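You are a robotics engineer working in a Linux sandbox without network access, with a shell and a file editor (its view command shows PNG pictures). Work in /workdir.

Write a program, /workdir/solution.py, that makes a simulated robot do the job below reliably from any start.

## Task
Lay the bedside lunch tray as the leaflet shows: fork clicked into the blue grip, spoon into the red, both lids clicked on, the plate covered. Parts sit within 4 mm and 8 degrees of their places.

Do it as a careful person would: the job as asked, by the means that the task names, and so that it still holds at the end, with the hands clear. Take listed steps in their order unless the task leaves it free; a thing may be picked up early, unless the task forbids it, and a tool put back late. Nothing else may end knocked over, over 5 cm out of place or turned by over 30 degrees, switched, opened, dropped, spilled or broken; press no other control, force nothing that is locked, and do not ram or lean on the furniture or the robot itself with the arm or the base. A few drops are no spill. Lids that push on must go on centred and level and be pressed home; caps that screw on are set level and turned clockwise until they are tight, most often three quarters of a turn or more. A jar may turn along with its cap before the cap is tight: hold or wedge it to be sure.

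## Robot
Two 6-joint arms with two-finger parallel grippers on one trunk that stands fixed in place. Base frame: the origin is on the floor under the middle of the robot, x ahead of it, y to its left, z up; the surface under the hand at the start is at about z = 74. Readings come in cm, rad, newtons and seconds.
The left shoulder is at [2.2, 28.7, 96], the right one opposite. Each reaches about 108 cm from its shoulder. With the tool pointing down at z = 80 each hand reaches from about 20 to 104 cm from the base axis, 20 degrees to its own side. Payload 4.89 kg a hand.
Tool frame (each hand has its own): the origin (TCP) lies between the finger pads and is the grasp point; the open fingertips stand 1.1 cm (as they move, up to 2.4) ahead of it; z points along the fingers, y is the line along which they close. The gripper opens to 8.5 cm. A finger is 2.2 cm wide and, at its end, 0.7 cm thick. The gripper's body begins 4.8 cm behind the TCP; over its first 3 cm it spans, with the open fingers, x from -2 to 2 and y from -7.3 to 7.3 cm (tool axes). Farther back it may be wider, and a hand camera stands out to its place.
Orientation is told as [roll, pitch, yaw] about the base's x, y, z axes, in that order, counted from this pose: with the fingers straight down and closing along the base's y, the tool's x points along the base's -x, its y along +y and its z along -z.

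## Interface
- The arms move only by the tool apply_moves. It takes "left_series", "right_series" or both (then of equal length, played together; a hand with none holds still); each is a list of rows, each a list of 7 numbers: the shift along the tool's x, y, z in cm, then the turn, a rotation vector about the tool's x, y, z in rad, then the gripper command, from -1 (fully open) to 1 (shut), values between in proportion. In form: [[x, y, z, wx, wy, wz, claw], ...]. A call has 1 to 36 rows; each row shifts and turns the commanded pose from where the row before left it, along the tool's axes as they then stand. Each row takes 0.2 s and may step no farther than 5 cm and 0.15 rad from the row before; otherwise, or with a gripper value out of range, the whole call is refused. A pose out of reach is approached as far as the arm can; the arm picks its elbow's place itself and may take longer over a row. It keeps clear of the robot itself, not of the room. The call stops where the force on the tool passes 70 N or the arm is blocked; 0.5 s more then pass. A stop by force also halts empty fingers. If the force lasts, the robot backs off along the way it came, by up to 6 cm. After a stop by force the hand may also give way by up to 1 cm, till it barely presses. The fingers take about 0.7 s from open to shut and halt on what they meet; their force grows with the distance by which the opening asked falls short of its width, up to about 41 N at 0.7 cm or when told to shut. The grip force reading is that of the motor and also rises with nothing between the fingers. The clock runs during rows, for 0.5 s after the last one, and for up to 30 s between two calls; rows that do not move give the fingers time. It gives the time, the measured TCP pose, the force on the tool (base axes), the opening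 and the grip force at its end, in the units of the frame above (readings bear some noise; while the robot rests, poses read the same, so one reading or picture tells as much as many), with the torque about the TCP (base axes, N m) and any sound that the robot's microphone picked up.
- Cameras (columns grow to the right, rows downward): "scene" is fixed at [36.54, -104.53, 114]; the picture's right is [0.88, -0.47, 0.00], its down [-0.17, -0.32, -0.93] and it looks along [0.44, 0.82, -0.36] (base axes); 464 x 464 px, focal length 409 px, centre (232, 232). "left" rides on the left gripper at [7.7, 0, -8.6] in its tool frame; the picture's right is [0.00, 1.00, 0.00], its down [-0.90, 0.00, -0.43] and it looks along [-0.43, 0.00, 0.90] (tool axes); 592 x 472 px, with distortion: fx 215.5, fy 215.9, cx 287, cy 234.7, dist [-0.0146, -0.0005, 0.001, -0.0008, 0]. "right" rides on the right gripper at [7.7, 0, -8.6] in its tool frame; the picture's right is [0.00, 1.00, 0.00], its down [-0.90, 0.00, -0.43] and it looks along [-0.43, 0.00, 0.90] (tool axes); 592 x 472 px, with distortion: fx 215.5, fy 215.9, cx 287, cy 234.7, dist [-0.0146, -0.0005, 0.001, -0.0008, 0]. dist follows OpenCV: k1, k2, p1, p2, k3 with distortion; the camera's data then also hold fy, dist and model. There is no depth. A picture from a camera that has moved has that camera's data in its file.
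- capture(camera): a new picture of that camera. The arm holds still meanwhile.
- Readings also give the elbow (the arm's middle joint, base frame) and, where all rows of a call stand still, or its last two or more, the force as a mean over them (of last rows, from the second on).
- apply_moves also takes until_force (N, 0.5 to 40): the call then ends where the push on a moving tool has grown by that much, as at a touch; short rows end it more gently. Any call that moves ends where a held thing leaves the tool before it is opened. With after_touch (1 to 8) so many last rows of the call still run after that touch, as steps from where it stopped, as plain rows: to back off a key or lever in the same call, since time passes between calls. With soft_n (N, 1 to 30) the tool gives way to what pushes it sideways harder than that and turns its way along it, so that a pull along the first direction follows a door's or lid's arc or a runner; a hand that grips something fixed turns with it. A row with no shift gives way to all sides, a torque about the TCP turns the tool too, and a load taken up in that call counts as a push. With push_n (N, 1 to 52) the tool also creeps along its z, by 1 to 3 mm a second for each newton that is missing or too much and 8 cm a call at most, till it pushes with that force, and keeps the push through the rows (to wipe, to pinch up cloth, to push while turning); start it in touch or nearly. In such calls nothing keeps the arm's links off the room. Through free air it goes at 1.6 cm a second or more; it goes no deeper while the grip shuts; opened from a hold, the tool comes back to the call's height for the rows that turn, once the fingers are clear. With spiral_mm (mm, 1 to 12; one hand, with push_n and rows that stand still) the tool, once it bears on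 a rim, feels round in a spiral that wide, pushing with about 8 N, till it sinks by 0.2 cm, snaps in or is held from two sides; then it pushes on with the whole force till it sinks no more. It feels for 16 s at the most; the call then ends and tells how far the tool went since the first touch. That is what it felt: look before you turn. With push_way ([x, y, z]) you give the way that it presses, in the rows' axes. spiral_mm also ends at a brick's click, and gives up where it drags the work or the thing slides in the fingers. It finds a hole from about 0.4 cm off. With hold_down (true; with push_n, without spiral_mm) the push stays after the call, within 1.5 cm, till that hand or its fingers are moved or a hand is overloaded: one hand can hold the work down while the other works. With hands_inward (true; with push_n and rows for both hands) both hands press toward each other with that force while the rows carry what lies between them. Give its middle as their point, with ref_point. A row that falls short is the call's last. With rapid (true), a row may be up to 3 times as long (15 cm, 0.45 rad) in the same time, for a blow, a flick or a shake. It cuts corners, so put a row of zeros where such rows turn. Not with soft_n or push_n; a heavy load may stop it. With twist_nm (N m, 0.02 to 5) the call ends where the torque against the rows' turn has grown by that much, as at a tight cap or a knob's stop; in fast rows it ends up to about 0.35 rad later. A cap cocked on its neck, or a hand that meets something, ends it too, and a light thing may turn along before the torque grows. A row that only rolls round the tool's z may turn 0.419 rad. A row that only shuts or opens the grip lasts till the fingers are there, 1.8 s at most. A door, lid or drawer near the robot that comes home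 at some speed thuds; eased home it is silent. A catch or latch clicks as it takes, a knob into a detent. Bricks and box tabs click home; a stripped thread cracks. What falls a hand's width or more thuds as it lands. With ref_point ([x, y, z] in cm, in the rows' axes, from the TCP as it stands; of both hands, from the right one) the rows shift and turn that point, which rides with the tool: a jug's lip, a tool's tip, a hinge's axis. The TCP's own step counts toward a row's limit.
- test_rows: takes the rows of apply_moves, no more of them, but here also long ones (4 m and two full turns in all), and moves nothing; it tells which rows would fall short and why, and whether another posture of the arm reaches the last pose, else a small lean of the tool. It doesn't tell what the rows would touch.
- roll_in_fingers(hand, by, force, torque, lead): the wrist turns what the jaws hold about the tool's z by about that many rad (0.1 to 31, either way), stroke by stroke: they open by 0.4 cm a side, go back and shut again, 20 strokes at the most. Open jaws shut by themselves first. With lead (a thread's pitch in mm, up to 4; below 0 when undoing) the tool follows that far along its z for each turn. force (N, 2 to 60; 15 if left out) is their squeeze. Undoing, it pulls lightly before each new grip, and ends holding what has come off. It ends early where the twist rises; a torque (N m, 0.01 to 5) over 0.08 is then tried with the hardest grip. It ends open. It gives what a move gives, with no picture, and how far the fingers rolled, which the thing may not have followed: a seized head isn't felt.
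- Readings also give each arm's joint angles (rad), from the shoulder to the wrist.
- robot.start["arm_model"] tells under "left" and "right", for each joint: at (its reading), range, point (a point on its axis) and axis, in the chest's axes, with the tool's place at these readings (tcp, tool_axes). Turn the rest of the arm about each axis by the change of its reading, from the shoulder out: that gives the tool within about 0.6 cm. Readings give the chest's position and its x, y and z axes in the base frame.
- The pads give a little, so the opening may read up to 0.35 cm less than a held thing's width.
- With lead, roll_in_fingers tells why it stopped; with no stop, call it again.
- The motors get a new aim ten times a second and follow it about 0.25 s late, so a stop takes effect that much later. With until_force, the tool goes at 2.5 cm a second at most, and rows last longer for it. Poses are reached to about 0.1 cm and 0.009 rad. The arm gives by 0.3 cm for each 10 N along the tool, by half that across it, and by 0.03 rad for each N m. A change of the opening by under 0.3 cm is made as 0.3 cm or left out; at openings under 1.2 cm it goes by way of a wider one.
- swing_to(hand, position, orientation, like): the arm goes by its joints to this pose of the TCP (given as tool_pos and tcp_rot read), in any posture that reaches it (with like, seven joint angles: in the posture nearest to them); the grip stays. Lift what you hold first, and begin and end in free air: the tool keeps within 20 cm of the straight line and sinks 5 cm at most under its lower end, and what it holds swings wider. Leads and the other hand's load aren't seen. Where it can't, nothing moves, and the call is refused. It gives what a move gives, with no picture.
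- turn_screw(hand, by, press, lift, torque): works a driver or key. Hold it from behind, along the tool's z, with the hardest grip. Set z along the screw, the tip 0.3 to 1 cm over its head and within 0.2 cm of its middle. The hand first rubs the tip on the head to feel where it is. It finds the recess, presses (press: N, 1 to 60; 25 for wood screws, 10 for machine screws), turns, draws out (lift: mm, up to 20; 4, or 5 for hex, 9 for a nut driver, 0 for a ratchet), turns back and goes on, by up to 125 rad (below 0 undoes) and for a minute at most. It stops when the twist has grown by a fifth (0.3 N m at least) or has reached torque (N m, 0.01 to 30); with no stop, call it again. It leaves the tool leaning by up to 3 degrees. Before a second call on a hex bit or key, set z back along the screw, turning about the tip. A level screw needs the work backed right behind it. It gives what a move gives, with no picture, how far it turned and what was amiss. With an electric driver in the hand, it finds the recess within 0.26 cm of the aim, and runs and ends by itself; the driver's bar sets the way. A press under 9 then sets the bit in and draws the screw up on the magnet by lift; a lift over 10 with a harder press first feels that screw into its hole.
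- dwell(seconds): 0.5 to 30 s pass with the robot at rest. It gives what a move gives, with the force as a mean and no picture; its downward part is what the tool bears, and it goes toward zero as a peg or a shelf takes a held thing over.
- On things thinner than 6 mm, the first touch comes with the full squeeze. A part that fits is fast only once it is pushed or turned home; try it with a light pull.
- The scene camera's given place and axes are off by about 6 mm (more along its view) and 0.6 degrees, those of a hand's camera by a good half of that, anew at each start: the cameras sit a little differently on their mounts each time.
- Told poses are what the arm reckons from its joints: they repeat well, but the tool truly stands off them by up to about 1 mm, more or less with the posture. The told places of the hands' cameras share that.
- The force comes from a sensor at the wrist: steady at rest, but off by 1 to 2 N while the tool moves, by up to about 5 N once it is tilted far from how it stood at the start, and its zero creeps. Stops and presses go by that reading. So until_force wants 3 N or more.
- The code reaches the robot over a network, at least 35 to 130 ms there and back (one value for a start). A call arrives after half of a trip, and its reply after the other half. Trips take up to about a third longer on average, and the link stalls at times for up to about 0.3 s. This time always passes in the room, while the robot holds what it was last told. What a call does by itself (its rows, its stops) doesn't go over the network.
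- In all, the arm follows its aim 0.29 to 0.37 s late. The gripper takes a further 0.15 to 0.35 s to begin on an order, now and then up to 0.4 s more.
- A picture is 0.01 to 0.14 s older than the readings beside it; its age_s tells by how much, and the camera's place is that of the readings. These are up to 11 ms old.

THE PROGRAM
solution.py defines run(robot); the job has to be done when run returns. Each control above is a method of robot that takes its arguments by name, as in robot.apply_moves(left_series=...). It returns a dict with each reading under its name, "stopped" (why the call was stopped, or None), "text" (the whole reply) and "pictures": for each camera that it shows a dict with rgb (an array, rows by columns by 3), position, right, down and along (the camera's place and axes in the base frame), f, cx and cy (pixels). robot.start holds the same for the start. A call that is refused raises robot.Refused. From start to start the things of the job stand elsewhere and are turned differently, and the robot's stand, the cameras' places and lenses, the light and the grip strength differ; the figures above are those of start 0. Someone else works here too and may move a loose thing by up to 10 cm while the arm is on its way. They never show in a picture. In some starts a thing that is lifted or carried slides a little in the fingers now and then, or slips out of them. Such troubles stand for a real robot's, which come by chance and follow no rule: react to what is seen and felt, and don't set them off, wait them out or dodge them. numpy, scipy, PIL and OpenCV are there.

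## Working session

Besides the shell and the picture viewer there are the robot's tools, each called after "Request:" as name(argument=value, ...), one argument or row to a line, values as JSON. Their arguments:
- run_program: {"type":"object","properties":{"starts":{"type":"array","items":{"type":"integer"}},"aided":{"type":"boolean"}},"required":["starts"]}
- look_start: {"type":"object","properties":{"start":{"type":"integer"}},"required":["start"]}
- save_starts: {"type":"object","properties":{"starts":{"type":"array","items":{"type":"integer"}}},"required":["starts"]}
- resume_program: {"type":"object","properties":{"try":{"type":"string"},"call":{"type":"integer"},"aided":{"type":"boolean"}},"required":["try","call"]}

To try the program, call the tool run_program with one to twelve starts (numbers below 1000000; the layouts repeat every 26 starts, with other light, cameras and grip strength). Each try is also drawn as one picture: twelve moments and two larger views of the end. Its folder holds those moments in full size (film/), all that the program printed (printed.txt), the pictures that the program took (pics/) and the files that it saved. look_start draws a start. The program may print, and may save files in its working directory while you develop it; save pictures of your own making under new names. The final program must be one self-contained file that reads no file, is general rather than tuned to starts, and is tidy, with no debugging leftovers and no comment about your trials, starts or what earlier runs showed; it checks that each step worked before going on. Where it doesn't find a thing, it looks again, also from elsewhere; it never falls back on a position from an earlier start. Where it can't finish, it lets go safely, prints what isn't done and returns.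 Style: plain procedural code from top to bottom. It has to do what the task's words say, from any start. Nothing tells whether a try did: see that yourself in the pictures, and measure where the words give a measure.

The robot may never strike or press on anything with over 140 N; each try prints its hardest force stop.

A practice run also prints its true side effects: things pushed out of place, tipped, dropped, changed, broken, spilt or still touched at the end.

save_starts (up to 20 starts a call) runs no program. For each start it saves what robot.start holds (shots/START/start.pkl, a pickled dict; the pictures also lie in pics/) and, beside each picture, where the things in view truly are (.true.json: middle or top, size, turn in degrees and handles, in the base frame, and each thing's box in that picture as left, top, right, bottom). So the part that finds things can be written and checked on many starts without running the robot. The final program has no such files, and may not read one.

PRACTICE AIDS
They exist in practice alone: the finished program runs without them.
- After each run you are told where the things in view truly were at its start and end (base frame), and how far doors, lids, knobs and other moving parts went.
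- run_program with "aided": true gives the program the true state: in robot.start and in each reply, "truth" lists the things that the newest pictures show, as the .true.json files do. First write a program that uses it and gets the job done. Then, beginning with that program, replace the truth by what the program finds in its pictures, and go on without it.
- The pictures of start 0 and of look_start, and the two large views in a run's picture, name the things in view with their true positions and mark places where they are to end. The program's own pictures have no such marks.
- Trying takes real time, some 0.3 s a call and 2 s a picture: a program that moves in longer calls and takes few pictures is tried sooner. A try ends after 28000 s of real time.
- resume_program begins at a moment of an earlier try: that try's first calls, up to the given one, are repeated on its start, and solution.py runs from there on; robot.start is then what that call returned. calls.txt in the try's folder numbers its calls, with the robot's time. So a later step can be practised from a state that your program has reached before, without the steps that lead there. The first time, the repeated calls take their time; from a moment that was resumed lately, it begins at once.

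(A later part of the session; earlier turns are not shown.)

Request:
run_program(
  starts=[111,112,113,114,115,116,117,118,119,120,121,122],
  aided=true,
)

```text
start 111: the program ran to its end; ended at 823 s after 464 calls; force stops 0; side effects: none; picture: runs/022_start111/film.png
truly, at the start (base frame, cm): bedside tray middle [69.3, -16.1, 75.5], turned -89.0 degrees; lipped plate middle [59.0, 15.1, 75.6], turned 98.0 degrees; pea soup bowl middle [97.7, -47.2, 76.3], turned 61.0 degrees; two-handled holder middle [71.8, -44.8, 76.5], turned -93.0 degrees; peach dessert pot middle [80.4, -42.1, 76.2], turned -170.0 degrees; tablet cup middle [92.4, -11.9, 75.5], turned 158.0 degrees; plate cover middle [89.4, 18.7, 76.8], turned -84.0 degrees; feeding beaker middle [77.5, -60.4, 78.6], turned -162.0 degrees; diet card middle [88.5, -2.3, 77.3], turned -68.0 degrees; weighted grip middle [71.7, 39.9, 79.0], turned 123.0 degrees; weighted grip middle [80.2, 34.5, 79.0], turned -138.0 degrees; short fork middle [56.8, -58.2, 75.8], turned -9.0 degrees; short spoon middle [61.8, -58.7, 75.5], turned -9.0 degrees; soup bowl lid middle [95.7, -60.7, 75.5], turned 26.0 degrees; spout lid middle [63.5, -42.8, 75.7], turned -102.0 degrees; cutlery rest middle [59.4, -57.8, 74.7], turned -99.0 degrees
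truly, at the end (base frame, cm): bedside tray middle [69.3, -16.1, 75.5], turned -89.0 degrees; lipped plate middle [65.3, -5.7, 76.3], turned -90.0 degrees; pea soup bowl middle [61.6, -30.8, 77.1], turned 62.0 degrees; two-handled holder middle [77.3, -28.6, 77.2], turned -89.0 degrees; peach dessert pot middle [79.2, -17.2, 76.9], turned -169.0 degrees; tablet cup middle [79.1, -9.9, 76.2], turned 118.0 degrees; plate cover middle [65.3, -5.8, 79.9], turned -85.0 degrees; feeding beaker middle [77.3, -28.7, 79.7], turned -161.0 degrees; diet card middle [79.2, -1.5, 77.2], turned -89.0 degrees; weighted grip middle [61.3, -17.9, 76.6], turned 90.0 degrees; weighted grip middle [61.3, -22.9, 76.6], turned -89.0 degrees; short fork middle [68.2, -17.9, 76.7], turned 90.0 degrees; short spoon middle [67.9, -22.8, 76.5], turned 90.0 degrees; soup bowl lid middle [61.6, -30.8, 80.2], turned 26.0 degrees; spout lid middle [77.3, -28.7, 85.0], turned -91.0 degrees; cutlery rest middle [59.4, -57.8, 74.7], turned -99.0 degrees
0 problems; not done: bowl lid cpu 124

start 112: the program did not end by itself; ended at 111 s after 37 calls; force stops 0; side effects: none; picture: runs/022_start112/film.png
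truly, at the start (base frame, cm): bedside tray middle [68.8, -10.2, 75.5], turned -92.0 degrees; lipped plate middle [61.6, 22.6, 75.6], turned -92.0 degrees; pea soup bowl middle [94.4, -38.4, 76.3], turned -30.0 degrees; two-handled holder middle [79.6, -44.3, 76.5], turned 112.0 degrees; peach dessert pot middle [90.1, -19.7, 76.2], turned 89.0 degrees; tablet cup middle [93.1, -4.7, 75.5], turned -50.0 degrees; plate cover middle [90.7, 28.4, 76.8], turned 129.0 degrees; feeding beaker middle [68.7, -54.7, 78.6], turned -33.0 degrees; diet card middle [88.3, 9.4, 77.3], turned -74.0 degrees; weighted grip middle [57.2, 35.9, 79.0], turned -113.0 degrees; weighted grip middle [72.5, 42.2, 79.0], turned 162.0 degrees; short fork middle [54.7, -48.3, 75.8], turned -2.0 degrees; short spoon middle [59.7, -48.2, 75.5], turned -2.0 degrees; soup bowl lid middle [95.5, -55.3, 75.5], turned 50.0 degrees; spout lid middle [64.5, -36.0, 75.7], turned -88.0 degrees; cutlery rest middle [57.2, -47.6, 74.7], turned -92.0 degrees
truly, at the end (base frame, cm): bedside tray middle [68.8, -10.2, 75.5], turned -92.0 degrees; lipped plate middle [61.6, 22.6, 75.6], turned -92.0 degrees; pea soup bowl middle [94.4, -38.4, 76.3], turned -30.0 degrees; two-handled holder middle [79.6, -44.3, 76.5], turned 112.0 degrees; peach dessert pot middle [90.1, -19.7, 76.2], turned 89.0 degrees; tablet cup middle [93.1, -4.7, 75.5], turned -50.0 degrees; plate cover middle [90.7, 28.4, 76.8], turned 129.0 degrees; feeding beaker middle [68.7, -54.7, 78.6], turned -33.0 degrees; diet card middle [88.3, 9.4, 77.3], turned -74.0 degrees; weighted grip middle [57.2, 35.9, 79.0], turned -113.0 degrees; weighted grip middle [72.5, 42.2, 79.0], turned 162.0 degrees; short fork middle [54.7, -48.3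, 75.8], turned -2.0 degrees; short spoon middle [59.7, -48.2, 75.5], turned -2.0 degrees; soup bowl lid middle [95.5, -55.3, 75.5], turned 50.0 degrees; spout lid middle [64.5, -36.0, 75.7], turned -88.0 degrees; cutlery rest middle [57.2, -47.6, 74.7], turned -92.0 degrees

start 113: the program did not end by itself; ended at 27 s after 19 calls; force stops 0; side effects: none; picture: runs/022_start113/film.png
truly, at the start (base frame, cm): bedside tray middle [65.2, -0.6, 75.5], turned -89.0 degrees; lipped plate middle [56.1, 35.2, 75.6], turned 12.0 degrees; pea soup bowl middle [77.9, -26.9, 76.3], turned -91.0 degrees; two-handled holder middle [87.2, -47.3, 76.5], turned -47.0 degrees; peach dessert pot middle [92.5, -21.9, 76.2], turned -68.0 degrees; tablet cup middle [55.2, -27.2, 75.5], turned 107.0 degrees; plate cover middle [82.4, 40.7, 76.8], turned -167.0 degrees; feeding beaker middle [91.1, -31.4, 78.6], turned 34.0 degrees; diet card middle [86.0, 4.9, 77.3], turned -110.0 degrees; weighted grip middle [53.5, 52.1, 79.0], turned 31.0 degrees; weighted grip middle [64.6, 49.2, 79.0], turned -155.0 degrees; short fork middle [56.2, -42.2, 75.8], turned 7.0 degrees; short spoon middle [61.1, -41.4, 75.5], turned 7.0 degrees; soup bowl lid middle [73.2, -41.4, 75.5], turned -163.0 degrees; spout lid middle [45.2, -19.9, 75.7], turned 69.0 degrees; cutlery rest middle [58.6, -41.2, 74.7], turned -83.0 degrees
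truly, at the end (base frame, cm): bedside tray middle [65.2, -0.6, 75.5], turned -89.0 degrees; lipped plate middle [56.1, 35.2, 75.6], turned 12.0 degrees; pea soup bowl middle [77.9, -26.9, 76.3], turned -91.0 degrees; two-handled holder middle [87.2, -47.3, 76.5], turned -47.0 degrees; peach dessert pot middle [92.5, -21.9, 76.2], turned -68.0 degrees; tablet cup middle [55.2, -27.2, 75.5], turned 107.0 degrees; plate cover middle [82.4, 40.7, 76.8], turned -167.0 degrees; feeding beaker middle [91.1, -31.4, 78.6], turned 34.0 degrees; diet card middle [86.0, 4.9, 77.3], turned -110.0 degrees; weighted grip middle [53.5, 52.1, 79.0], turned 31.0 degrees; weighted grip middle [64.6, 49.2, 79.0], turned -155.0 degrees; short fork middle [56.2, -42.2, 75.8], turned 7.0 degrees; short spoon middle [61.1, -41.4, 75.5], turned 7.0 degrees; soup bowl lid middle [73.2, -41.4, 75.5], turned -163.0 degrees; spout lid middle [45.2, -19.9, 75.7], turned 69.0 degrees; cutlery rest middle [58.6, -41.2, 74.7], turned -83.0 degrees

start 114: the program ran to its end; ended at 938 s after 551 calls; force stops 0; side effects: none; picture: runs/022_start114/film.png
truly, at the start (base frame, cm): bedside tray middle [77.6, -9.7, 75.5], turned -87.0 degrees; lipped plate middle [72.9, 21.5, 75.6], turned -91.0 degrees; pea soup bowl middle [105.0, -37.2, 76.3], turned 127.0 degrees; two-handled holder middle [82.5, -43.9, 76.5], turned -78.0 degrees; peach dessert pot middle [82.0, -55.7, 76.2], turned -155.0 degrees; tablet cup middle [96.8, -16.4, 75.5], turned 88.0 degrees; plate cover middle [93.1, 31.1, 76.8], turned -4.0 degrees; feeding beaker middle [91.5, -58.8, 78.6], turned -87.0 degrees; diet card middle [97.7, 2.7, 77.3], turned -98.0 degrees; weighted grip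 middle [71.6, 44.7, 79.0], turned -85.0 degrees; weighted grip middle [65.6, 34.3, 79.0], turned -58.0 degrees; short fork middle [67.3, -50.9, 75.8], turned 6.0 degrees; short spoon middle [72.2, -50.1, 75.5], turned 6.0 degrees; soup bowl lid middle [93.5, -49.8, 75.5], turned -90.0 degrees; spout lid middle [67.6, -36.0, 75.7], turned -148.0 degrees; cutlery rest middle [69.7, -49.9, 74.7], turned -84.0 degrees
truly, at the end (base frame, cm): bedside tray middle [77.6, -9.7, 75.5], turned -87.0 degrees; lipped plate middle [72.8, 0.4, 76.3], turned -88.0 degrees; pea soup bowl middle [70.5, -24.9, 77.1], turned 132.0 degrees; two-handled holder middle [86.2, -21.8, 77.2], turned -86.0 degrees; peach dessert pot middle [87.4, -10.4, 76.9], turned -151.0 degrees; tablet cup middle [87.0, -3.0, 76.2], turned 142.0 degrees; plate cover middle [72.8, 0.4, 79.9], turned -1.0 degrees; feeding beaker middle [86.3, -21.7, 79.7], turned -83.0 degrees; diet card middle [86.7, 5.3, 77.2], turned -86.0 degrees; weighted grip middle [69.6, -12.0, 76.6], turned -86.0 degrees; weighted grip middle [69.9, -16.9, 76.6], turned -87.0 degrees; short fork middle [76.5, -11.5, 76.7], turned 94.0 degrees; short spoon middle [76.5, -16.5, 76.5], turned 93.0 degrees; soup bowl lid middle [70.5, -24.9, 80.2], turned -86.0 degrees; spout lid middle [86.3, -21.7, 85.0], turned -86.0 degrees; cutlery rest middle [69.7, -49.9, 74.7], turned -84.0 degrees
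0 problems; the tray is laid cpu 122

start 115: the program did not end by itself; ended at 30 s after 19 calls; force stops 0; side effects: none; picture: runs/022_start115/film.png
truly, at the start (base frame, cm): bedside tray middle [75.7, 0.4, 75.5], turned -90.0 degrees; lipped plate middle [65.5, 34.6, 75.6], turned 106.0 degrees; pea soup bowl middle [86.8, -33.0, 76.3], turned -89.0 degrees; two-handled holder middle [77.1, -30.3, 76.5], turned -97.0 degrees; peach dessert pot middle [97.4, -22.3, 76.2], turned 21.0 degrees; tablet cup middle [97.7, -5.9, 75.5], turned 68.0 degrees; plate cover middle [93.1, 37.8, 76.8], turned 59.0 degrees; feeding beaker middle [76.9, -43.6, 78.6], turned -51.0 degrees; diet card middle [95.4, 8.7, 77.3], turned -76.0 degrees; weighted grip middle [70.9, 49.0, 79.0], turned 38.0 degrees; weighted grip middle [67.1, 54.6, 79.0], turned -165.0 degrees; short fork middle [62.6, -41.0, 75.8], turned -23.0 degrees; short spoon middle [67.3, -42.7, 75.5], turned -23.0 degrees; soup bowl lid middle [102.0, -43.5, 75.5], turned -6.0 degrees; spout lid middle [63.5, -27.6, 75.7], turned 176.0 degrees; cutlery rest middle [65.2, -41.3, 74.7], turned -113.0 degrees
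truly, at the end (base frame, cm): bedside tray middle [75.7, 0.4, 75.5], turned -90.0 degrees; lipped plate middle [65.5, 34.6, 75.6], turned 106.0 degrees; pea soup bowl middle [86.8, -33.0, 76.3], turned -89.0 degrees; two-handled holder middle [77.1, -30.3, 76.5], turned -97.0 degrees; peach dessert pot middle [97.4, -22.3, 76.2], turned 21.0 degrees; tablet cup middle [97.7, -5.9, 75.5], turned 68.0 degrees; plate cover middle [93.1, 37.8, 76.8], turned 59.0 degrees; feeding beaker middle [76.9, -43.6, 78.6], turned -51.0 degrees; diet card middle [95.4, 8.7, 77.3], turned -76.0 degrees; weighted grip middle [70.9, 49.0, 79.0], turned 38.0 degrees; weighted grip middle [67.1, 54.6, 79.0], turned -165.0 degrees; short fork middle [62.6, -41.0, 75.8], turned -23.0 degrees; short spoon middle [67.3, -42.7, 75.5], turned -23.0 degrees; soup bowl lid middle [102.0, -43.5, 75.5], turned -6.0 degrees; spout lid middle [63.5, -27.6, 75.7], turned 176.0 degrees; cutlery rest middle [65.2, -41.3, 74.7], turned -113.0 degrees

start 116: the program did not end by itself; ended at 28 s after 19 calls; force stops 0; side effects: none; picture: runs/022_start116/film.png
truly, at the start (base frame, cm): bedside tray middle [61.3, -6.6, 75.5], turned -92.0 degrees; lipped plate middle [56.0, 28.0, 75.6], turned -84.0 degrees; pea soup bowl middle [89.1, -30.8, 76.3], turned 91.0 degrees; two-handled holder middle [74.8, -34.9, 76.5], turned 92.0 degrees; peach dessert pot middle [83.3, -5.1, 76.2], turned 49.0 degrees; tablet cup middle [88.2, -42.3, 75.5], turned -13.0 degrees; plate cover middle [78.9, 25.4, 76.8], turned -96.0 degrees; feeding beaker middle [54.8, -33.5, 78.6], turned -116.0 degrees; diet card middle [83.8, 8.8, 77.3], turned -113.0 degrees; weighted grip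 middle [61.4, 41.3, 79.0], turned -47.0 degrees; weighted grip middle [59.9, 50.7, 79.0], turned -132.0 degrees; short fork middle [60.5, -49.0, 75.8], turned 0.0 degrees; short spoon middle [65.5, -48.7, 75.5], turned 0.0 degrees; soup bowl lid middle [75.3, -50.6, 75.5], turned -20.0 degrees; spout lid middle [64.3, -36.0, 75.7], turned 53.0 degrees; cutlery rest middle [63.0, -48.3, 74.7], turned -90.0 degrees
truly, at the end (base frame, cm): bedside tray middle [61.3, -6.6, 75.5], turned -92.0 degrees; lipped plate middle [56.0, 28.0, 75.6], turned -84.0 degrees; pea soup bowl middle [89.1, -30.8, 76.3], turned 91.0 degrees; two-handled holder middle [74.8, -34.9, 76.5], turned 92.0 degrees; peach dessert pot middle [83.3, -5.1, 76.2], turned 49.0 degrees; tablet cup middle [88.2, -42.3, 75.5], turned -13.0 degrees; plate cover middle [78.9, 25.4, 76.8], turned -96.0 degrees; feeding beaker middle [54.8, -33.5, 78.6], turned -116.0 degrees; diet card middle [83.8, 8.8, 77.3], turned -113.0 degrees; weighted grip middle [61.4, 41.3, 79.0], turned -47.0 degrees; weighted grip middle [59.9, 50.7, 79.0], turned -132.0 degrees; short fork middle [60.5, -49.0, 75.8], turned 0.0 degrees; short spoon middle [65.5, -48.7, 75.5], turned 0.0 degrees; soup bowl lid middle [75.3, -50.6, 75.5], turned -20.0 degrees; spout lid middle [64.3, -36.0, 75.7], turned 53.0 degrees; cutlery rest middle [63.0, -48.3, 74.7], turned -90.0 degrees

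start 117: the program did not end by itself; ended at 116 s after 40 calls; force stops 0; side effects: none; picture: runs/022_start117/film.png
truly, at the start (base frame, cm): bedside tray middle [68.5, -9.4, 75.5], turned -93.0 degrees; lipped plate middle [61.9, 23.4, 75.6], turned -78.0 degrees; pea soup bowl middle [82.5, -39.3, 76.3], turned -84.0 degrees; two-handled holder middle [88.3, -54.2, 76.5], turned 12.0 degrees; peach dessert pot middle [89.5, -9.5, 76.2], turned 69.0 degrees; tablet cup middle [92.7, -21.7, 75.5], turned -174.0 degrees; plate cover middle [89.2, 27.7, 76.8], turned -61.0 degrees; feeding beaker middle [71.5, -53.3, 78.6], turned -156.0 degrees; diet card middle [92.9, 6.7, 77.3], turned -70.0 degrees; weighted grip middle [79.7, 43.6, 79.0], turned -40.0 degrees; weighted grip middle [69.0, 43.5, 79.0], turned 133.0 degrees; short fork middle [55.5, -51.5, 75.8], turned -12.0 degrees; short spoon middle [60.5, -52.3, 75.5], turned -12.0 degrees; soup bowl lid middle [97.4, -41.2, 75.5], turned -123.0 degrees; spout lid middle [57.5, -37.1, 75.7], turned -106.0 degrees; cutlery rest middle [58.1, -51.3, 74.7], turned -102.0 degrees
truly, at the end (base frame, cm): bedside tray middle [68.5, -9.4, 75.5], turned -93.0 degrees; lipped plate middle [61.9, 23.4, 75.6], turned -78.0 degrees; pea soup bowl middle [82.5, -39.3, 76.3], turned -84.0 degrees; two-handled holder middle [88.3, -54.2, 76.5], turned 12.0 degrees; peach dessert pot middle [89.5, -9.5, 76.2], turned 69.0 degrees; tablet cup middle [92.7, -21.7, 75.5], turned -174.0 degrees; plate cover middle [89.2, 27.7, 76.8], turned -61.0 degrees; feeding beaker middle [71.5, -53.3, 78.6], turned -156.0 degrees; diet card middle [92.9, 6.7, 77.3], turned -70.0 degrees; weighted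 grip middle [79.7, 43.6, 79.0], turned -40.0 degrees; weighted grip middle [69.0, 43.5, 79.0], turned 133.0 degrees; short fork middle [55.5, -51.5, 75.8], turned -12.0 degrees; short spoon middle [60.5, -52.3, 75.5], turned -12.0 degrees; soup bowl lid middle [97.4, -41.2, 75.5], turned -123.0 degrees; spout lid middle [57.5, -37.1, 75.7], turned -106.0 degrees; cutlery rest middle [58.1, -51.3, 74.7], turned -102.0 degrees

start 118: the program ran to its end; ended at 1001 s after 527 calls; force stops 0; side effects: none; picture: runs/022_start118/film.png
truly, at the start (base frame, cm): bedside tray middle [62.7, 4.7, 75.5], turned 95.0 degrees; lipped plate middle [56.4, 38.9, 75.6], turned 170.0 degrees; pea soup bowl middle [68.2, -23.5, 76.3], turned -17.0 degrees; two-handled holder middle [85.9, -20.0, 76.5], turned -95.0 degrees; peach dessert pot middle [85.1, 1.0, 76.2], turned -164.0 degrees; tablet cup middle [87.4, -9.2, 75.5], turned -83.0 degrees; plate cover middle [86.2, 44.1, 76.8], turned 144.0 degrees; feeding beaker middle [67.4, -47.0, 78.6], turned -89.0 degrees; diet card middle [85.1, 12.7, 77.3], turned -82.0 degrees; weighted grip middle [56.5, 53.2, 79.0], turned -7.0 degrees; weighted grip middle [50.2, 52.0, 79.0], turned -67.0 degrees; short fork middle [50.7, -37.1, 75.8], turned -17.0 degrees; short spoon middle [55.5, -38.3, 75.5], turned -17.0 degrees; soup bowl lid middle [81.0, -37.1, 75.5], turned -162.0 degrees; spout lid middle [57.6, -21.7, 75.7], turned -94.0 degrees; cutlery rest middle [53.3, -37.1, 74.7], turned -107.0 degrees
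truly, at the end (base frame, cm): bedside tray middle [62.7, 4.7, 75.5], turned 95.0 degrees; lipped plate middle [67.8, -5.3, 76.3], turned 96.0 degrees; pea soup bowl middle [69.2, 20.0, 77.1], turned -21.0 degrees; two-handled holder middle [53.8, 16.4, 77.2], turned -84.0 degrees; peach dessert pot middle [52.9, 5.0, 76.9], turned -167.0 degrees; tablet cup middle [53.5, -2.5, 76.2], turned -70.0 degrees; plate cover middle [67.8, -5.4, 79.9], turned 137.0 degrees; feeding beaker middle [53.8, 16.3, 79.7], turned -93.0 degrees; diet card middle [54.1, -10.7, 77.2], turned -84.0 degrees; weighted grip middle [70.6, 7.3, 76.6], turned 95.0 degrees; weighted grip middle [70.1, 12.1, 76.6], turned -85.0 degrees; short fork middle [63.7, 6.7, 76.8], turned -84.0 degrees; short spoon middle [63.5, 11.4, 76.5], turned -84.0 degrees; soup bowl lid middle [69.2, 20.0, 80.2], turned -167.0 degrees; spout lid middle [53.8, 16.3, 85.0], turned 98.0 degrees; cutlery rest middle [53.3, -37.2, 74.7], turned -107.0 degrees
1 problems; not done: red grip cpu 128

start 119: the program ran to its end; ended at 841 s after 471 calls; force stops 0; side effects: none; picture: runs/022_start119/film.png
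truly, at the start (base frame, cm): bedside tray middle [80.6, -15.7, 75.5], turned -89.0 degrees; lipped plate middle [73.2, 17.0, 75.6], turned -101.0 degrees; pea soup bowl middle [103.6, -43.6, 76.3], turned 160.0 degrees; two-handled holder middle [82.8, -44.5, 76.5], turned -90.0 degrees; peach dessert pot middle [90.6, -42.9, 76.2], turned -79.0 degrees; tablet cup middle [101.5, -26.5, 75.5], turned -19.0 degrees; plate cover middle [93.7, 17.2, 76.8], turned -88.0 degrees; feeding beaker middle [78.7, -59.0, 78.6], turned 128.0 degrees; diet card middle [100.9, -6.1, 77.3], turned -53.0 degrees; weighted grip middle [72.3, 32.2, 79.0], turned 173.0 degrees; weighted grip middle [78.8, 33.8, 79.0], turned -2.0 degrees; short fork middle [66.4, -47.3, 75.8], turned -5.0 degrees; short spoon middle [71.4, -47.5, 75.5], turned -5.0 degrees; soup bowl lid middle [103.6, -57.1, 75.5], turned -154.0 degrees; spout lid middle [90.8, -64.8, 75.7], turned 32.0 degrees; cutlery rest middle [68.9, -46.8, 74.7], turned -95.0 degrees
truly, at the end (base frame, cm): bedside tray middle [80.6, -15.7, 75.5], turned -89.0 degrees; lipped plate middle [76.4, -5.2, 76.3], turned -88.0 degrees; pea soup bowl middle [72.9, -30.4, 77.1], turned 163.0 degrees; two-handled holder middle [88.8, -28.0, 77.2], turned -88.0 degrees; peach dessert pot middle [90.4, -16.6, 76.9], turned -79.0 degrees; tablet cup middle [90.2, -9.2, 76.2], turned 31.0 degrees; plate cover middle [76.4, -5.3, 79.9], turned -87.0 degrees; feeding beaker middle [88.9, -28.1, 79.7], turned 129.0 degrees; diet card middle [90.2, -1.0, 77.2], turned -89.0 degrees; weighted grip middle [72.5, -17.6, 76.6], turned 91.0 degrees; weighted grip middle [72.6, -22.4, 76.6], turned -89.0 degrees; short fork middle [79.4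, -17.5, 76.7], turned 91.0 degrees; short spoon middle [79.2, -22.2, 76.5], turned 91.0 degrees; soup bowl lid middle [72.9, -30.4, 80.2], turned -153.0 degrees; spout lid middle [88.9, -28.1, 85.0], turned -91.0 degrees; cutlery rest middle [68.9, -46.8, 74.7], turned -95.0 degrees
0 problems; the tray is laid cpu 118

start 120: the program ran to its end; ended at 852 s after 488 calls; force stops 0; side effects: none; picture: runs/022_start120/film.png
truly, at the start (base frame, cm): bedside tray middle [72.7, 7.8, 75.5], turned -89.0 degrees; lipped plate middle [67.9, 41.6, 75.6], turned 79.0 degrees; pea soup bowl middle [79.9, -39.1, 76.3], turned 0.0 degrees; two-handled holder middle [79.2, -22.4, 76.5], turned -110.0 degrees; peach dessert pot middle [93.7, -10.5, 76.2], turned 46.0 degrees; tablet cup middle [95.0, 2.7, 75.5], turned -45.0 degrees; plate cover middle [89.5, 40.0, 76.8], turned -3.0 degrees; feeding beaker middle [92.4, -34.8, 78.6], turned 98.0 degrees; diet card middle [92.8, 13.5, 77.3], turned -63.0 degrees; weighted grip middle [78.6, 55.0, 79.0], turned -145.0 degrees; weighted grip middle [65.0, 59.4, 79.0], turned -160.0 degrees; short fork middle [62.3, -37.4, 75.8], turned -2.0 degrees; short spoon middle [67.3, -37.3, 75.5], turned -2.0 degrees; soup bowl lid middle [96.3, -24.1, 75.5], turned -121.0 degrees; spout lid middle [66.2, -18.2, 75.7], turned 25.0 degrees; cutlery rest middle [64.8, -36.8, 74.7], turned -92.0 degrees
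truly, at the end (base frame, cm): bedside tray middle [72.7, 7.8, 75.5], turned -89.0 degrees; lipped plate middle [68.6, 18.4, 76.3], turned -89.0 degrees; pea soup bowl middle [65.1, -6.9, 77.1], turned -1.0 degrees; two-handled holder middle [80.7, -4.6, 77.2], turned -91.0 degrees; peach dessert pot middle [82.6, 6.9, 76.9], turned 47.0 degrees; tablet cup middle [82.4, 14.2, 76.2], turned -73.0 degrees; plate cover middle [68.6, 18.3, 79.9], turned -3.0 degrees; feeding beaker middle [80.6, -4.6, 79.7], turned 98.0 degrees; diet card middle [82.5, 22.4, 77.2], turned -89.0 degrees; weighted grip middle [64.7, 6.0, 76.6], turned 90.0 degrees; weighted grip middle [64.8, 1.1, 76.6], turned 90.0 degrees; short fork middle [71.6, 6.0, 76.7], turned 91.0 degrees; short spoon middle [71.4, 1.2, 76.5], turned 90.0 degrees; soup bowl lid middle [65.1, -6.9, 80.2], turned -120.0 degrees; spout lid middle [80.6, -4.6, 85.0], turned -91.0 degrees; cutlery rest middle [64.8, -36.8, 74.7], turned -92.0 degrees
0 problems; not done: bowl lid cpu 118

start 121: the program ran to its end; ended at 5249 s after 2819 calls; force stops 1, the hardest at 93 N; side effects: none; picture: runs/022_start121/film.png
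truly, at the start (base frame, cm): bedside tray middle [65.7, 1.5, 75.5], turned -89.0 degrees; lipped plate middle [55.0, 31.7, 75.6], turned -89.0 degrees; pea soup bowl middle [87.1, -28.5, 76.3], turned -176.0 degrees; two-handled holder middle [69.2, -33.7, 76.5], turned -81.0 degrees; peach dessert pot middle [88.0, -7.2, 76.2], turned -92.0 degrees; tablet cup middle [85.6, 5.9, 75.5], turned 142.0 degrees; plate cover middle [82.8, 32.5, 76.8], turned -93.0 degrees; feeding beaker middle [54.0, -25.9, 78.6], turned 66.0 degrees; diet card middle [84.5, 15.7, 77.3], turned -75.0 degrees; weighted grip middle [59.5, 48.5, 79.0], turned -65.0 degrees; weighted grip middle [66.3, 45.8, 79.0], turned -108.0 degrees; short fork middle [49.1, -42.8, 75.8], turned -3.0 degrees; short spoon middle [54.1, -42.8, 75.5], turned -3.0 degrees; soup bowl lid middle [84.1, -44.1, 75.5], turned -88.0 degrees; spout lid middle [72.1, -50.1, 75.7], turned -20.0 degrees; card stand middle [84.5, 15.7, 75.0], turned -75.0 degrees
truly, at the end (base frame, cm): bedside tray middle [65.7, 1.5, 75.5], turned -89.0 degrees; lipped plate middle [61.4, 11.8, 76.3], turned -89.0 degrees; pea soup bowl middle [57.9, -13.3, 77.1], turned -171.0 degrees; two-handled holder middle [73.7, -11.0, 77.2], turned -88.0 degrees; peach dessert pot middle [75.4, 0.5, 76.9], turned -146.0 degrees; tablet cup middle [75.4, 7.8, 76.2], turned 159.0 degrees; plate cover middle [61.3, 11.9, 79.9], turned -93.0 degrees; feeding beaker middle [73.7, -11.1, 79.7], turned 67.0 degrees; diet card middle [74.5, 28.6, 74.2], turned 172.0 degrees; weighted grip middle [57.6, -0.4, 76.6], turned -89.0 degrees; weighted grip middle [57.7, -5.2, 76.6], turned -90.0 degrees; short fork middle [64.5, -0.3, 76.7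], turned 91.0 degrees; short spoon middle [64.3, -5.2, 76.5], turned 90.0 degrees; soup bowl lid middle [57.9, -13.3, 80.2], turned -84.0 degrees; spout lid middle [73.7, -11.1, 85.0], turned -91.0 degrees; cutlery rest middle [51.6, -42.2, 74.7], turned -93.0 degrees
24 problems; not done: blue grip, red grip, fork, spoon, pot, card, bowl lid, spout lid cpu 491

start 122: the program ran to its end; ended at 995 s after 530 calls; force stops 0; side effects: none; picture: runs/022_start122/film.png
truly, at the start (base frame, cm): bedside tray middle [69.5, 0.2, 75.5], turned -91.0 degrees; lipped plate middle [62.3, 31.7, 75.6], turned -82.0 degrees; pea soup bowl middle [90.6, -27.9, 76.3], turned -175.0 degrees; two-handled holder middle [76.0, -30.1, 76.5], turned 99.0 degrees; peach dessert pot middle [91.1, -3.0, 76.2], turned 172.0 degrees; tablet cup middle [89.1, -13.8, 75.5], turned 15.0 degrees; plate cover middle [87.9, 39.9, 76.8], turned 145.0 degrees; feeding beaker middle [72.8, -47.5, 78.6], turned -139.0 degrees; diet card middle [88.7, 7.7, 77.3], turned -87.0 degrees; weighted grip middle [61.5, 47.6, 79.0], turned -145.0 degrees; weighted grip middle [55.3, 55.1, 79.0], turned -61.0 degrees; short fork middle [55.2, -37.9, 75.8], turned -20.0 degrees; short spoon middle [60.0, -39.4, 75.5], turned -20.0 degrees; soup bowl lid middle [87.2, -44.7, 75.5], turned -156.0 degrees; spout lid middle [65.2, -27.0, 75.7], turned -2.0 degrees; cutlery rest middle [57.8, -38.1, 74.7], turned -110.0 degrees
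truly, at the end (base frame, cm): bedside tray middle [69.5, 0.2, 75.5], turned -91.0 degrees; lipped plate middle [65.8, 10.8, 76.3], turned -91.0 degrees; pea soup bowl middle [61.1, -14.1, 77.1], turned -176.0 degrees; two-handled holder middle [77.1, -12.4, 77.2], turned 90.0 degrees; peach dessert pot middle [79.2, -1.1, 76.9], turned 171.0 degrees; tablet cup middle [79.4, 6.3, 76.2], turned 44.0 degrees; plate cover middle [65.7, 10.8, 79.9], turned 143.0 degrees; feeding beaker middle [77.0, -12.3, 79.7], turned -140.0 degrees; diet card middle [79.7, 14.5, 77.2], turned -91.0 degrees; weighted grip middle [61.4, -1.4, 76.6], turned 88.0 degrees; weighted grip middle [61.2, -6.1, 76.6], turned -92.0 degrees; short fork middle [68.3, -1.6, 76.7], turned 88.0 degrees; short spoon middle [67.9, -6.3, 76.5], turned 89.0 degrees; soup bowl lid middle [61.1, -14.1, 80.2], turned -158.0 degrees; spout lid middle [77.0, -12.3, 85.0], turned -91.0 degrees; cutlery rest middle [57.8, -38.1, 74.7], turned -110.0 degrees
1 problems; the tray is laid cpu 129
```

```bash
cd /workdir; for s in 112 113 115 116 117; do echo "== $s"; ls runs/022_start$s; cat runs/022_start$s/printed.txt | tail -5; tail -3 runs/022_start$s/log.txt | cut -c1-150; done; dmesg 2>/dev/null | tail -15 | cut -c1-220; free -m; cat tmp/cov.txt | grep ok
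```

```text
== 112
calls.txt
film
film.png
log.txt
pics
printed.txt
solution.py
 102.7  > lay (blue grip, 0)
 102.7    .37 l 20  [ 46.11  50.07 102.94] F [-0.3  0.5 -0.1] w 8.51 g 0.0   
 111.0    = misplaced (blue grip) -> 119.39  
== 113
calls.txt
film
film.png
log.txt
pics
printed.txt
solution.py
  27.4    = find (bowl lid) -> (<79.00 35.00 74.00|0 0 0>, 0.00)  
  27.4    = find (spout lid) -> (<45.55 -20.15 74.00|69 0 0>, 0.70)  
  27.4    = find (spout lid) -> (<51.96 56.09 74.00|8 0 0>, 0.25)  
== 115
calls.txt
film
film.png
log.txt
pics
printed.txt
solution.py
  30.1    = find (beaker) -> (<58.30 3.71 74.00|0 0 0>, 0.26)  
  30.1    = find (cup) -> (<98.05 -6.00 74.00|0 0 0>, 0.69)  
  30.1    = find (cup) -> (<86.68 16.05 74.00|0 0 0>, 0.37)  
== 116
calls.txt
film
film.png
log.txt
pics
printed.txt
solution.py
  28.4    = find (beaker) -> (<114.08 19.29 74.00|0 0 0>, 0.29)  
  28.4    = find (cup) -> (<88.01 -42.31 74.00|0 0 0>, 0.72)  
  28.4    = find (cup) -> (<88.56 55.98 74.00|0 0 0>, 0.34)  
== 117
calls.txt
film
film.png
log.txt
pics
printed.txt
solution.py
 113.9        = fit (card) -> (<92.80 6.74 74.80|-69 0 0>, 0.73)  
 113.9        = fit (tray) -> (<68.49 -9.37 74.00|-93 0 0>, 0.78)  
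 113.9      .40 l 2  [ 70.33  16.51 102.25] F [ 0.6 -0.6 -0.5] w 3.91 g 0.1   
               total        used        free      shared  buff/cache   available
Mem:            3984         319        3627          13         266        3664
Swap:              0           0           0
blue grip ok 20/20 73s
red grip ok 20/20 373s
spoon ok 20/20 129s
beaker ok 19/20 117s
plate ok 20/20 50s
cover ok 20/20 38s
bowl ok 20/20 48s
holder ok 20/20 22s
bowl lid ok 20/20 37s
spout lid ok 20/20 34s
```

```bash
cd /workdir/dev; python judge.py 022_start111 022_start114 022_start118 022_start119 022_start12*; for s in 111 114 118 119 120 122; do echo "== $s"; grep -E "PRINT|= search" ../runs/022_start$s/log.txt | cut -c1-160; done; echo == 121; grep -E "PRINT|= search" ../runs/022_start121/log.txt | cut -c1-160
```

```text
022_start111 plate(0.03 0.18 0.0 y-1) bowl(-0.04 0.04 0.0) holder(0.14 -0.02 0.0) pot(0.07 0.08 0.0) cup(0.17 0.11 0.0) cover(0.13 0.18 0.1) beaker(0.24 -0.02 0.0) card(0.08 0.15 0.0) fork(-0.02 -0.28 0.0 y-1) !!spoon(0.07 -0.37 0.0 y-1) bowl lid(-0.04 0.04 0.0) spout lid(0.24 -0.02 0.0 y-2)
022_start114 plate(0.16 -0.26 0.0 y-1) bowl(0.21 0.11 0.0) holder(0.03 0.15 0.0 y1) pot(0.01 -0.05 0.0) cup(0.00 -0.06 0.0) cover(0.16 -0.26 0.1) beaker(-0.06 0.26 0.0) card(-0.00 -0.13 0.0 y1) fork(-0.06 -0.34 0.0 y1) spoon(0.13 -0.30 0.0) bowl lid(0.21 0.11 0.0) spout lid(-0.06 0.26 0.0 y1)
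022_start118 plate(0.09 -0.21 0.0 y1) bowl(0.08 0.19 0.0) holder(-0.07 0.05 0.0 y1) pot(-0.05 -0.06 0.0) cup(-0.17 -0.01 0.0) cover(-0.01 -0.20 0.1) beaker(-0.17 0.06 0.0) card(-0.09 -0.09 0.0 y1) fork(0.11 -0.32 0.1 y1) spoon(0.00 -0.23 0.0 y1) bowl lid(0.08 0.19 0.0) spout lid(-0.17 0.06 0.0 y3)
022_start119 plate(-0.07 -0.02 0.0 y1) bowl(-0.04 0.04 0.0) holder(-0.06 0.18 0.0 y1) pot(-0.13 -0.02 0.0) cup(-0.13 -0.09 0.0) cover(0.03 -0.02 0.1) beaker(0.04 0.28 0.0) card(-0.03 -0.14 0.0) !!fork(-0.02 -0.38 0.0) !!spoon(-0.13 -0.36 0.0) bowl lid(-0.04 0.04 0.0) spout lid(0.04 0.28 0.0 y-2)
022_start120 plate(-0.17 0.09 0.0) bowl(-0.03 0.14 0.0) holder(0.04 -0.02 0.0 y-2) pot(-0.13 0.08 0.0) cup(-0.03 0.01 0.0) cover(-0.07 0.08 0.1) beaker(0.04 -0.12 0.0) card(0.07 0.05 0.0) fork(-0.02 -0.28 0.0) spoon(-0.02 -0.26 0.0 y-1) bowl lid(-0.03 0.14 0.0) spout lid(0.04 -0.12 0.0 y-2)
022_start121 plate(0.13 -0.12 0.0) bowl(0.06 -0.06 0.0) holder(0.14 -0.02 0.0 y1) pot(-0.03 -0.12 0.0) cup(0.07 0.01 0.0) cover(0.02 -0.22 0.1) beaker(0.24 -0.02 0.0) !!card(-12.44 -0.73 -3.0 y81 t90) !!fork(-0.02 -0.38 0.0) !!spoon(0.07 -0.37 0.0 y-1) bowl lid(0.06 -0.06 0.0) spout lid(0.24 -0.02 0.0 y-2)
022_start122 plate(-0.03 0.12 0.0) bowl(-0.16 -0.15 0.0) holder(-0.03 0.02 0.0 y1) pot(-0.07 -0.08 0.0) cup(-0.07 -0.01 0.0) cover(-0.03 0.02 0.1) beaker(-0.13 -0.08 0.0) card(0.02 -0.05 0.0) fork(0.02 -0.32 0.0 y-1) spoon(-0.07 -0.34 0.0) bowl lid(-0.16 -0.15 0.0) spout lid(-0.13 -0.08 0.0)
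== 111
 822.9  PRINT not done: bowl lid
== 114
 938.4  PRINT the tray is laid
== 118
 518.1  PRINT 518 s: the card is not quite in its place
 558.5    = search  -> None ERR card [0.04 0.04 0.01] tilt 88/90 yaw -83/-83.0 
1001.2  PRINT not done: red grip
== 119
 840.7  PRINT the tray is laid
== 120
 852.1  PRINT not done: bowl lid
== 122
 683.9  PRINT 684 s: the holder is not where it was
 735.0    = search  -> None ERR holder [ 0.03 -0.   -0.08] tilt 0/0 yaw 99/99.0 9s
 995.2  PRINT the tray is laid
== 121
 559.6  PRINT 560 s: the plate is not quite in its place
 600.1    = search  -> None ERR plate [-0.03 -0.12 -0.03] tilt 3/3 yaw -87/-87.0 5s
 748.6  PRINT 749 s: the bowl is not quite in its place
 784.5    = search  -> None ERR bowl [-0.15 -0.05 -0.04] tilt 0/0 yaw 13/-173.0 
 871.1  PRINT 871 s: the bowl is not quite in its place
 909.1    = search  -> None ERR cover [-0.03 -0.15 -0.05] tilt 0/0 yaw -10/-93.0 
1018.9    = search  -> None ERR cup [ 0.04 -0.15  0.04] tilt 0/0 yaw -4/124.0 6s
1135.7    = search  -> None ERR card [-0.06 -0.17  0.01] tilt 0/0 yaw -88/-88.0 
1259.2  PRINT 1259 s: the card is not quite in its place
1299.8    = search  -> None ERR card [ 0.   -0.2  -0.02] tilt 90/90 yaw -86/-85.0 5s
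1344.0  PRINT 1344 s: the card fell from the fingers
1385.2    = search  -> None ERR card [ 0.04 -0.18 -0.01] tilt 90/90 yaw -86/-85.0 
1431.6  PRINT 1432 s: the card fell from the fingers
1472.4    = search  -> None ERR card [ 0.05 -0.2  -0.04] tilt 91/90 yaw -85/-85.0 
1519.6  PRINT 1520 s: the card fell from the fingers
1563.4    = search  -> None ERR card [ 0.   -0.17 -0.05] tilt 91/90 yaw 172/172.0 5s
1609.1  PRINT 1609 s: the card fell from the fingers
1652.8    = search  -> None ERR card [-0.   -0.18 -0.05] tilt 90/90 yaw 172/172.0 5s
1698.5  PRINT 1698 s: the card fell from the fingers
1741.6    = search  -> None ERR card [ 0.   -0.19 -0.04] tilt 90/90 yaw 172/172.0 
1783.8  PRINT 1784 s: the card fell from the fingers
1823.0    = search  -> None ERR bowl [-0.15 -0.02 -0.04] tilt 0/0 yaw 29/-173.0 
1931.3  PRINT 1931 s: the bowl is not quite in its place
1969.1    = search  -> None ERR bowl [-0.15 -0.04 -0.04] tilt 0/0 yaw 3/-170.0 5s
2103.3  PRINT 2103 s: the bowl lid is not quite in its place
2137.2    = search  -> None ERR bowl lid [-0.19  0.02 -0.09] tilt 0/0 yaw -34/-84.0 
2213.4  PRINT 2213 s: the right hand was stopped
2260.7    = search  -> None ERR holder [-0.11  0.05 -0.11] tilt 0/0 yaw -96/-96.0 6s
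2549.8    = search  -> None ERR pot [ 0.03 -0.15  0.05] tilt 0/0 yaw 3/-92.0 8s
2674.1      = search  -> None ERR card [ 0.02 -0.18 -0.01] tilt 90/90 yaw 172/172.0 
2753.6    = search  -> None ERR cup [ 0.01 -0.14  0.04] tilt 0/0 yaw -18/131.0 6s
2882.1  PRINT 2882 s: the cup is not quite in its place
2928.1    = search  -> None ERR cup [ 0.   -0.19  0.02] tilt 0/0 yaw -18/137.0 6s
3081.2  PRINT 3081 s: the cup is not quite in its place
3127.9    = search  -> None ERR pot [ 0.02 -0.19  0.06] tilt 0/0 yaw 4/-115.0 7s
3254.2  PRINT 3254 s: the pot is not quite in its place
3304.4    = search  -> None ERR pot [ 0.02 -0.19  0.04] tilt 0/0 yaw 21/-119.0 8s
3418.8  PRINT 3419 s: the pot is not quite in its place
3469.0    = search  -> None ERR pot [-0.02 -0.13  0.06] tilt 0/0 yaw 14/-128.0 8s
3591.4  PRINT 3591 s: the pot is not quite in its place
3641.4    = search  -> None ERR pot [-0.   -0.13  0.06] tilt 0/0 yaw 38/-129.0 8s
3751.2  PRINT 3751 s: the pot is not quite in its place
3801.5    = search  -> None ERR pot [ 0.02 -0.18  0.05] tilt 0/0 yaw 35/-135.0 8s
3919.0  PRINT 3919 s: the pot is not quite in its place
3968.4    = search  -> None ERR pot [ 0.05 -0.19  0.05] tilt 0/0 yaw 29/-139.0 8s
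4086.9  PRINT 4087 s: the pot is not quite in its place
4135.3    = search  -> None ERR cup [-0.02 -0.17  0.04] tilt 0/0 yaw -10/131.0 6s
4284.8  PRINT 4285 s: the cup is not quite in its place
4330.6    = search  -> None ERR cup [-0.03 -0.11  0.05] tilt 0/0 yaw 12/128.0 6s
4505.1  PRINT 4505 s: the cup is not quite in its place
4550.7    = search  -> None ERR cup [-0.01 -0.13 -0.  ] tilt 10/11 yaw 14/126.0 6s
4680.3  PRINT 4680 s: the cup is not quite in its place
4730.5    = search  -> None ERR cup [-0.01 -0.16  0.04] tilt 0/0 yaw 46/156.0 6s
4886.9    = search  -> None ERR cover [ 0.03 -0.1  -0.03] tilt 0/0 yaw -40/-93.0 8s
5099.8    = search  -> None ERR cover [ 0.02 -0.17 -0.04] tilt 0/0 yaw -26/-93.0 9s
5248.9  PRINT not done: blue grip, red grip, fork, spoon, pot, card, bowl lid, spout lid
```

```bash
cd /workdir; awk '$1>470 && $1<660' runs/022_start118/log.txt | grep -vE "= (fit|find|gone)" | cut -c1-170 | awk 'NR<45 || /PRINT|plan|take|put|recheck/' | head -90
```

```text
 473.1      photo 228 left look_at:
 473.1      .229 l 2  [ 72.27   1.   101.87] F [-0.4 -0.4  0.3] w 7.63 g 0.0   
 474.9      .230 l 7  [85.1  12.65 86.36] F [ 0.  -0.6  0.7] w 7.63 g 0.0   
 477.1      photo 231 left take:card
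 477.1      = recheck (card) -> 0.06 ERR card [-0.06 -0.04  0.  ] tilt 0/0 yaw -82/-82.0 
 477.1      .232 l 2  [85.09 12.62 84.92] F [ 0.  -0.6  0.6] w 7.63 g 0.0   
 478.5      .233 l 2  [85.04 12.69 84.9 ] F [ 0.  -0.6  0.4] w 7.63 g 0.1   
 479.6      photo 234 left take:card
 479.6      = recheck (card) -> 0.03 ERR card [-0.07 -0.06  0.  ] tilt 0/0 yaw -82/-82.0 
 479.6      .235 l 11 until=4 [85.01 12.55 78.82] F [ 0.  -0.5  0.4] w 7.63 g 0.1   
 483.1      .236 l 2  [85.05 12.63 78.83] F [-0.1 -0.6  0.4] w 7.63 g 0.0   
 484.2      .237 l 2  [85.05 12.62 78.84] F [-0.2 -0.2  0.4] w 6.0 g 18.9   
 485.9    = take  -> (left, <54.12 -10.62 74.70|-84 0 0>)  
 485.9    .238 l 4  [85.08 12.63 81.35] F [ 0.  -0.6 -0.6] w 6.0 g 18.3   
 487.5      photo 239 left recheck_load:
 487.5    = recheck_load (left) -> v239 ERR card [-0.16 -0.02  0.01] tilt 0/0 yaw -82/-82.0 
 487.5    > put (left, <54.12 -10.62 74.70|-84 0 0>, 1.20)
 487.5      .240 l 23  [ 54.19 -10.46  81.47] F [ 0.4 -0.4  0.2] w 6.0 g 18.0   
 493.1        photo 241 left recheck_load:
 493.1      = recheck_load (left) -> v241 ERR card [ 0.1   0.03 -0.41] tilt 6/0 yaw -85/-84.0 
 493.1      .242 l 2  [ 53.79 -10.68  80.89] F [ 0.  -0.5  0.4] w 6.0 g 18.0   
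 494.4      .243 l 13 until=3 [ 53.76 -10.68  79.78] F [-0.9 -0.6  0.8] w 6.0 g 18.1  the force on the tool changed by as much as w 
 496.6      .244 l 3  [ 53.82 -10.6   81.57] F [ 0.  -0.8 -0.2] w 6.0 g 18.1   
 497.9        photo 245 left recheck_load:
 497.9      = recheck_load (left) -> v245 ERR card [-0.09 -0.01 -0.41] tilt 5/7 yaw -85/-83.0 
 497.9      .246 l 2  [ 53.76 -10.65  80.87] F [ 0.  -0.3  0.6] w 6.0 g 18.8   
 499.2      .247 l 13 until=3 [ 53.74 -10.64  79.94] F [ 0.4 -0.3  1.4] w 6.0 g 17.8  the force on the tool changed by as much as w 
 501.2      .248 l 3  [ 53.74 -10.64  81.53] F [ 0.  -0.5 -0.4] w 6.0 g 17.8   
 502.6        photo 249 left recheck_load:
 502.6      = recheck_load (left) -> v249 ERR card [-0.14 -0.08 -0.45] tilt 5/12 yaw -85/-83.0 
 502.6      .250 l 2  [ 53.62 -10.59  80.89] F [ 0.3 -0.4  0.6] w 6.0 g 18.0   
 503.9      .251 l 13 until=3 [ 53.68 -10.64  79.92] F [ 0.6 -0.5  1.8] w 6.0 g 18.2  the force on the tool changed by as much as w 
 506.0      .252 l 3  [ 53.6  -10.58  81.56] F [ 0.  -0.4 -0.2] w 6.0 g 17.7   
 507.4        photo 253 left recheck_load:
 507.4      = recheck_load (left) -> v253 ERR card [-0.27 -0.18 -0.52] tilt 6/16 yaw -85/-83.0 
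 507.4      .254 l 2  [ 53.81 -10.51  80.86] F [0.5 0.  0.8] w 6.0 g 18.1   
 508.6      .255 l 13 until=3 [ 53.9  -10.61  78.78] F [0.9 0.2 0.5] w 6.0 g 18.3  the force on the tool changed by as much as w 
 512.0      .256 l 2  [ 53.84 -10.61  78.81] F [0.4 0.1 0.7] w 6.79 g 0.1   
 513.5      .257 l 5  [ 53.19 -10.78  82.45] F [ 0.  -0.2  0.2] w 6.79 g 0.1   
 515.2      .258 l 2  [ 53.18 -10.78  82.46] F [ 0.2 -0.1  0.3] w 7.6 g 0.1   
 516.8      .259 l 3  [ 52.54 -10.95  86.02] F [0.4 0.1 0.6] w 7.6 g 0.0   
 518.1    photo 260 left lay:card
 518.1    = recheck (card) -> 0.75 ERR card [-0.98 -0.03  0.73] tilt 0/90 yaw -82/-83.0 
 518.1    = misplaced (card) -> 1.21  
 518.1  PRINT 518 s: the card is not quite in its place
 585.8    = plan (card) -> (right, <0.00 1.62 5.13|-90 -60 -180>, 0.30, <54.12 -10.63 74.70|-84 0 0>)  
 585.8    > take (card, f)
 585.8      = plan (card) -> (right, <0.00 1.62 5.13|-90 -60 -180>, 0.30, <54.12 -10.63 74.70|-84 0 0>)  
 594.5      photo 294 right take:card
 594.5      = recheck (card) -> 0.09 ERR card [-0.03  0.03  0.01] tilt 88/90 yaw -83/-83.0 
 595.9      photo 296 right take:card
 595.9      = recheck (card) -> 0.04 ERR card [-0.04  0.04  0.01] tilt 88/90 yaw -83/-83.0 
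 602.4    = take  -> (right, <54.12 -10.63 74.70|-84 0 0>)  
 604.0      photo 301 right recheck_load:
 604.0    = recheck_load (right) -> v301 ERR card [0.02 0.05 0.  ] tilt 89/90 yaw -82/-83.0 
 604.0    > put (right, <54.12 -10.63 74.70|-84 0 0>, 1.20)
 607.9        photo 303 right recheck_load:
 607.9      = recheck_load (right) -> v303 ERR card [ 0.08  0.09 -0.1 ] tilt 1/1 yaw -85/-85.0 
 618.3    = recheck (card) -> 0.09 ERR card [ 0.07  0.07 -0.03] tilt 0/0 yaw -84/-84.0 
 622.2    = plan (plate) -> (left, <-4.05 7.01 3.59|30 0 180>, 0.00, <67.67 -5.30 74.70|96 0 0>)  
 622.2    > take (plate, f)
 622.2      = plan (plate) -> (left, <-4.05 7.01 3.59|30 0 180>, 0.00, <67.67 -5.30 74.70|96 0 0>)  
 630.7      photo 316 left take:plate
 630.7      = recheck (plate) -> 0.13 ERR plate [-0.03  0.02 -0.02] tilt 0/0 yaw 169/170.0 
 634.5      photo 320 left take:plate
 634.5      = recheck (plate) -> 0.01 ERR plate [-0.02  0.02 -0.02] tilt 0/0 yaw 170/170.0 
 639.8    = take  -> (left, <67.67 -5.30 74.70|96 0 0>)  
 641.4      photo 324 left recheck_load:
 641.4    = recheck_load (left) -> v324 ERR plate [-0.07 -0.04 -0.05] tilt 1/1 yaw 169/170.0 
 641.4    > put (left, <67.67 -5.30 74.70|96 0 0>, 0.50)
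 647.2        photo 326 left recheck_load:
 647.2      = recheck_load (left) -> v326 ERR plate [-0.13  0.05 -0.11] tilt 0/0 yaw 95/96.0 
 659.2    = recheck (plate) -> 0.13 ERR plate [-0.15  0.04 -0.  ] tilt 0/0 yaw 94/96.0 
```

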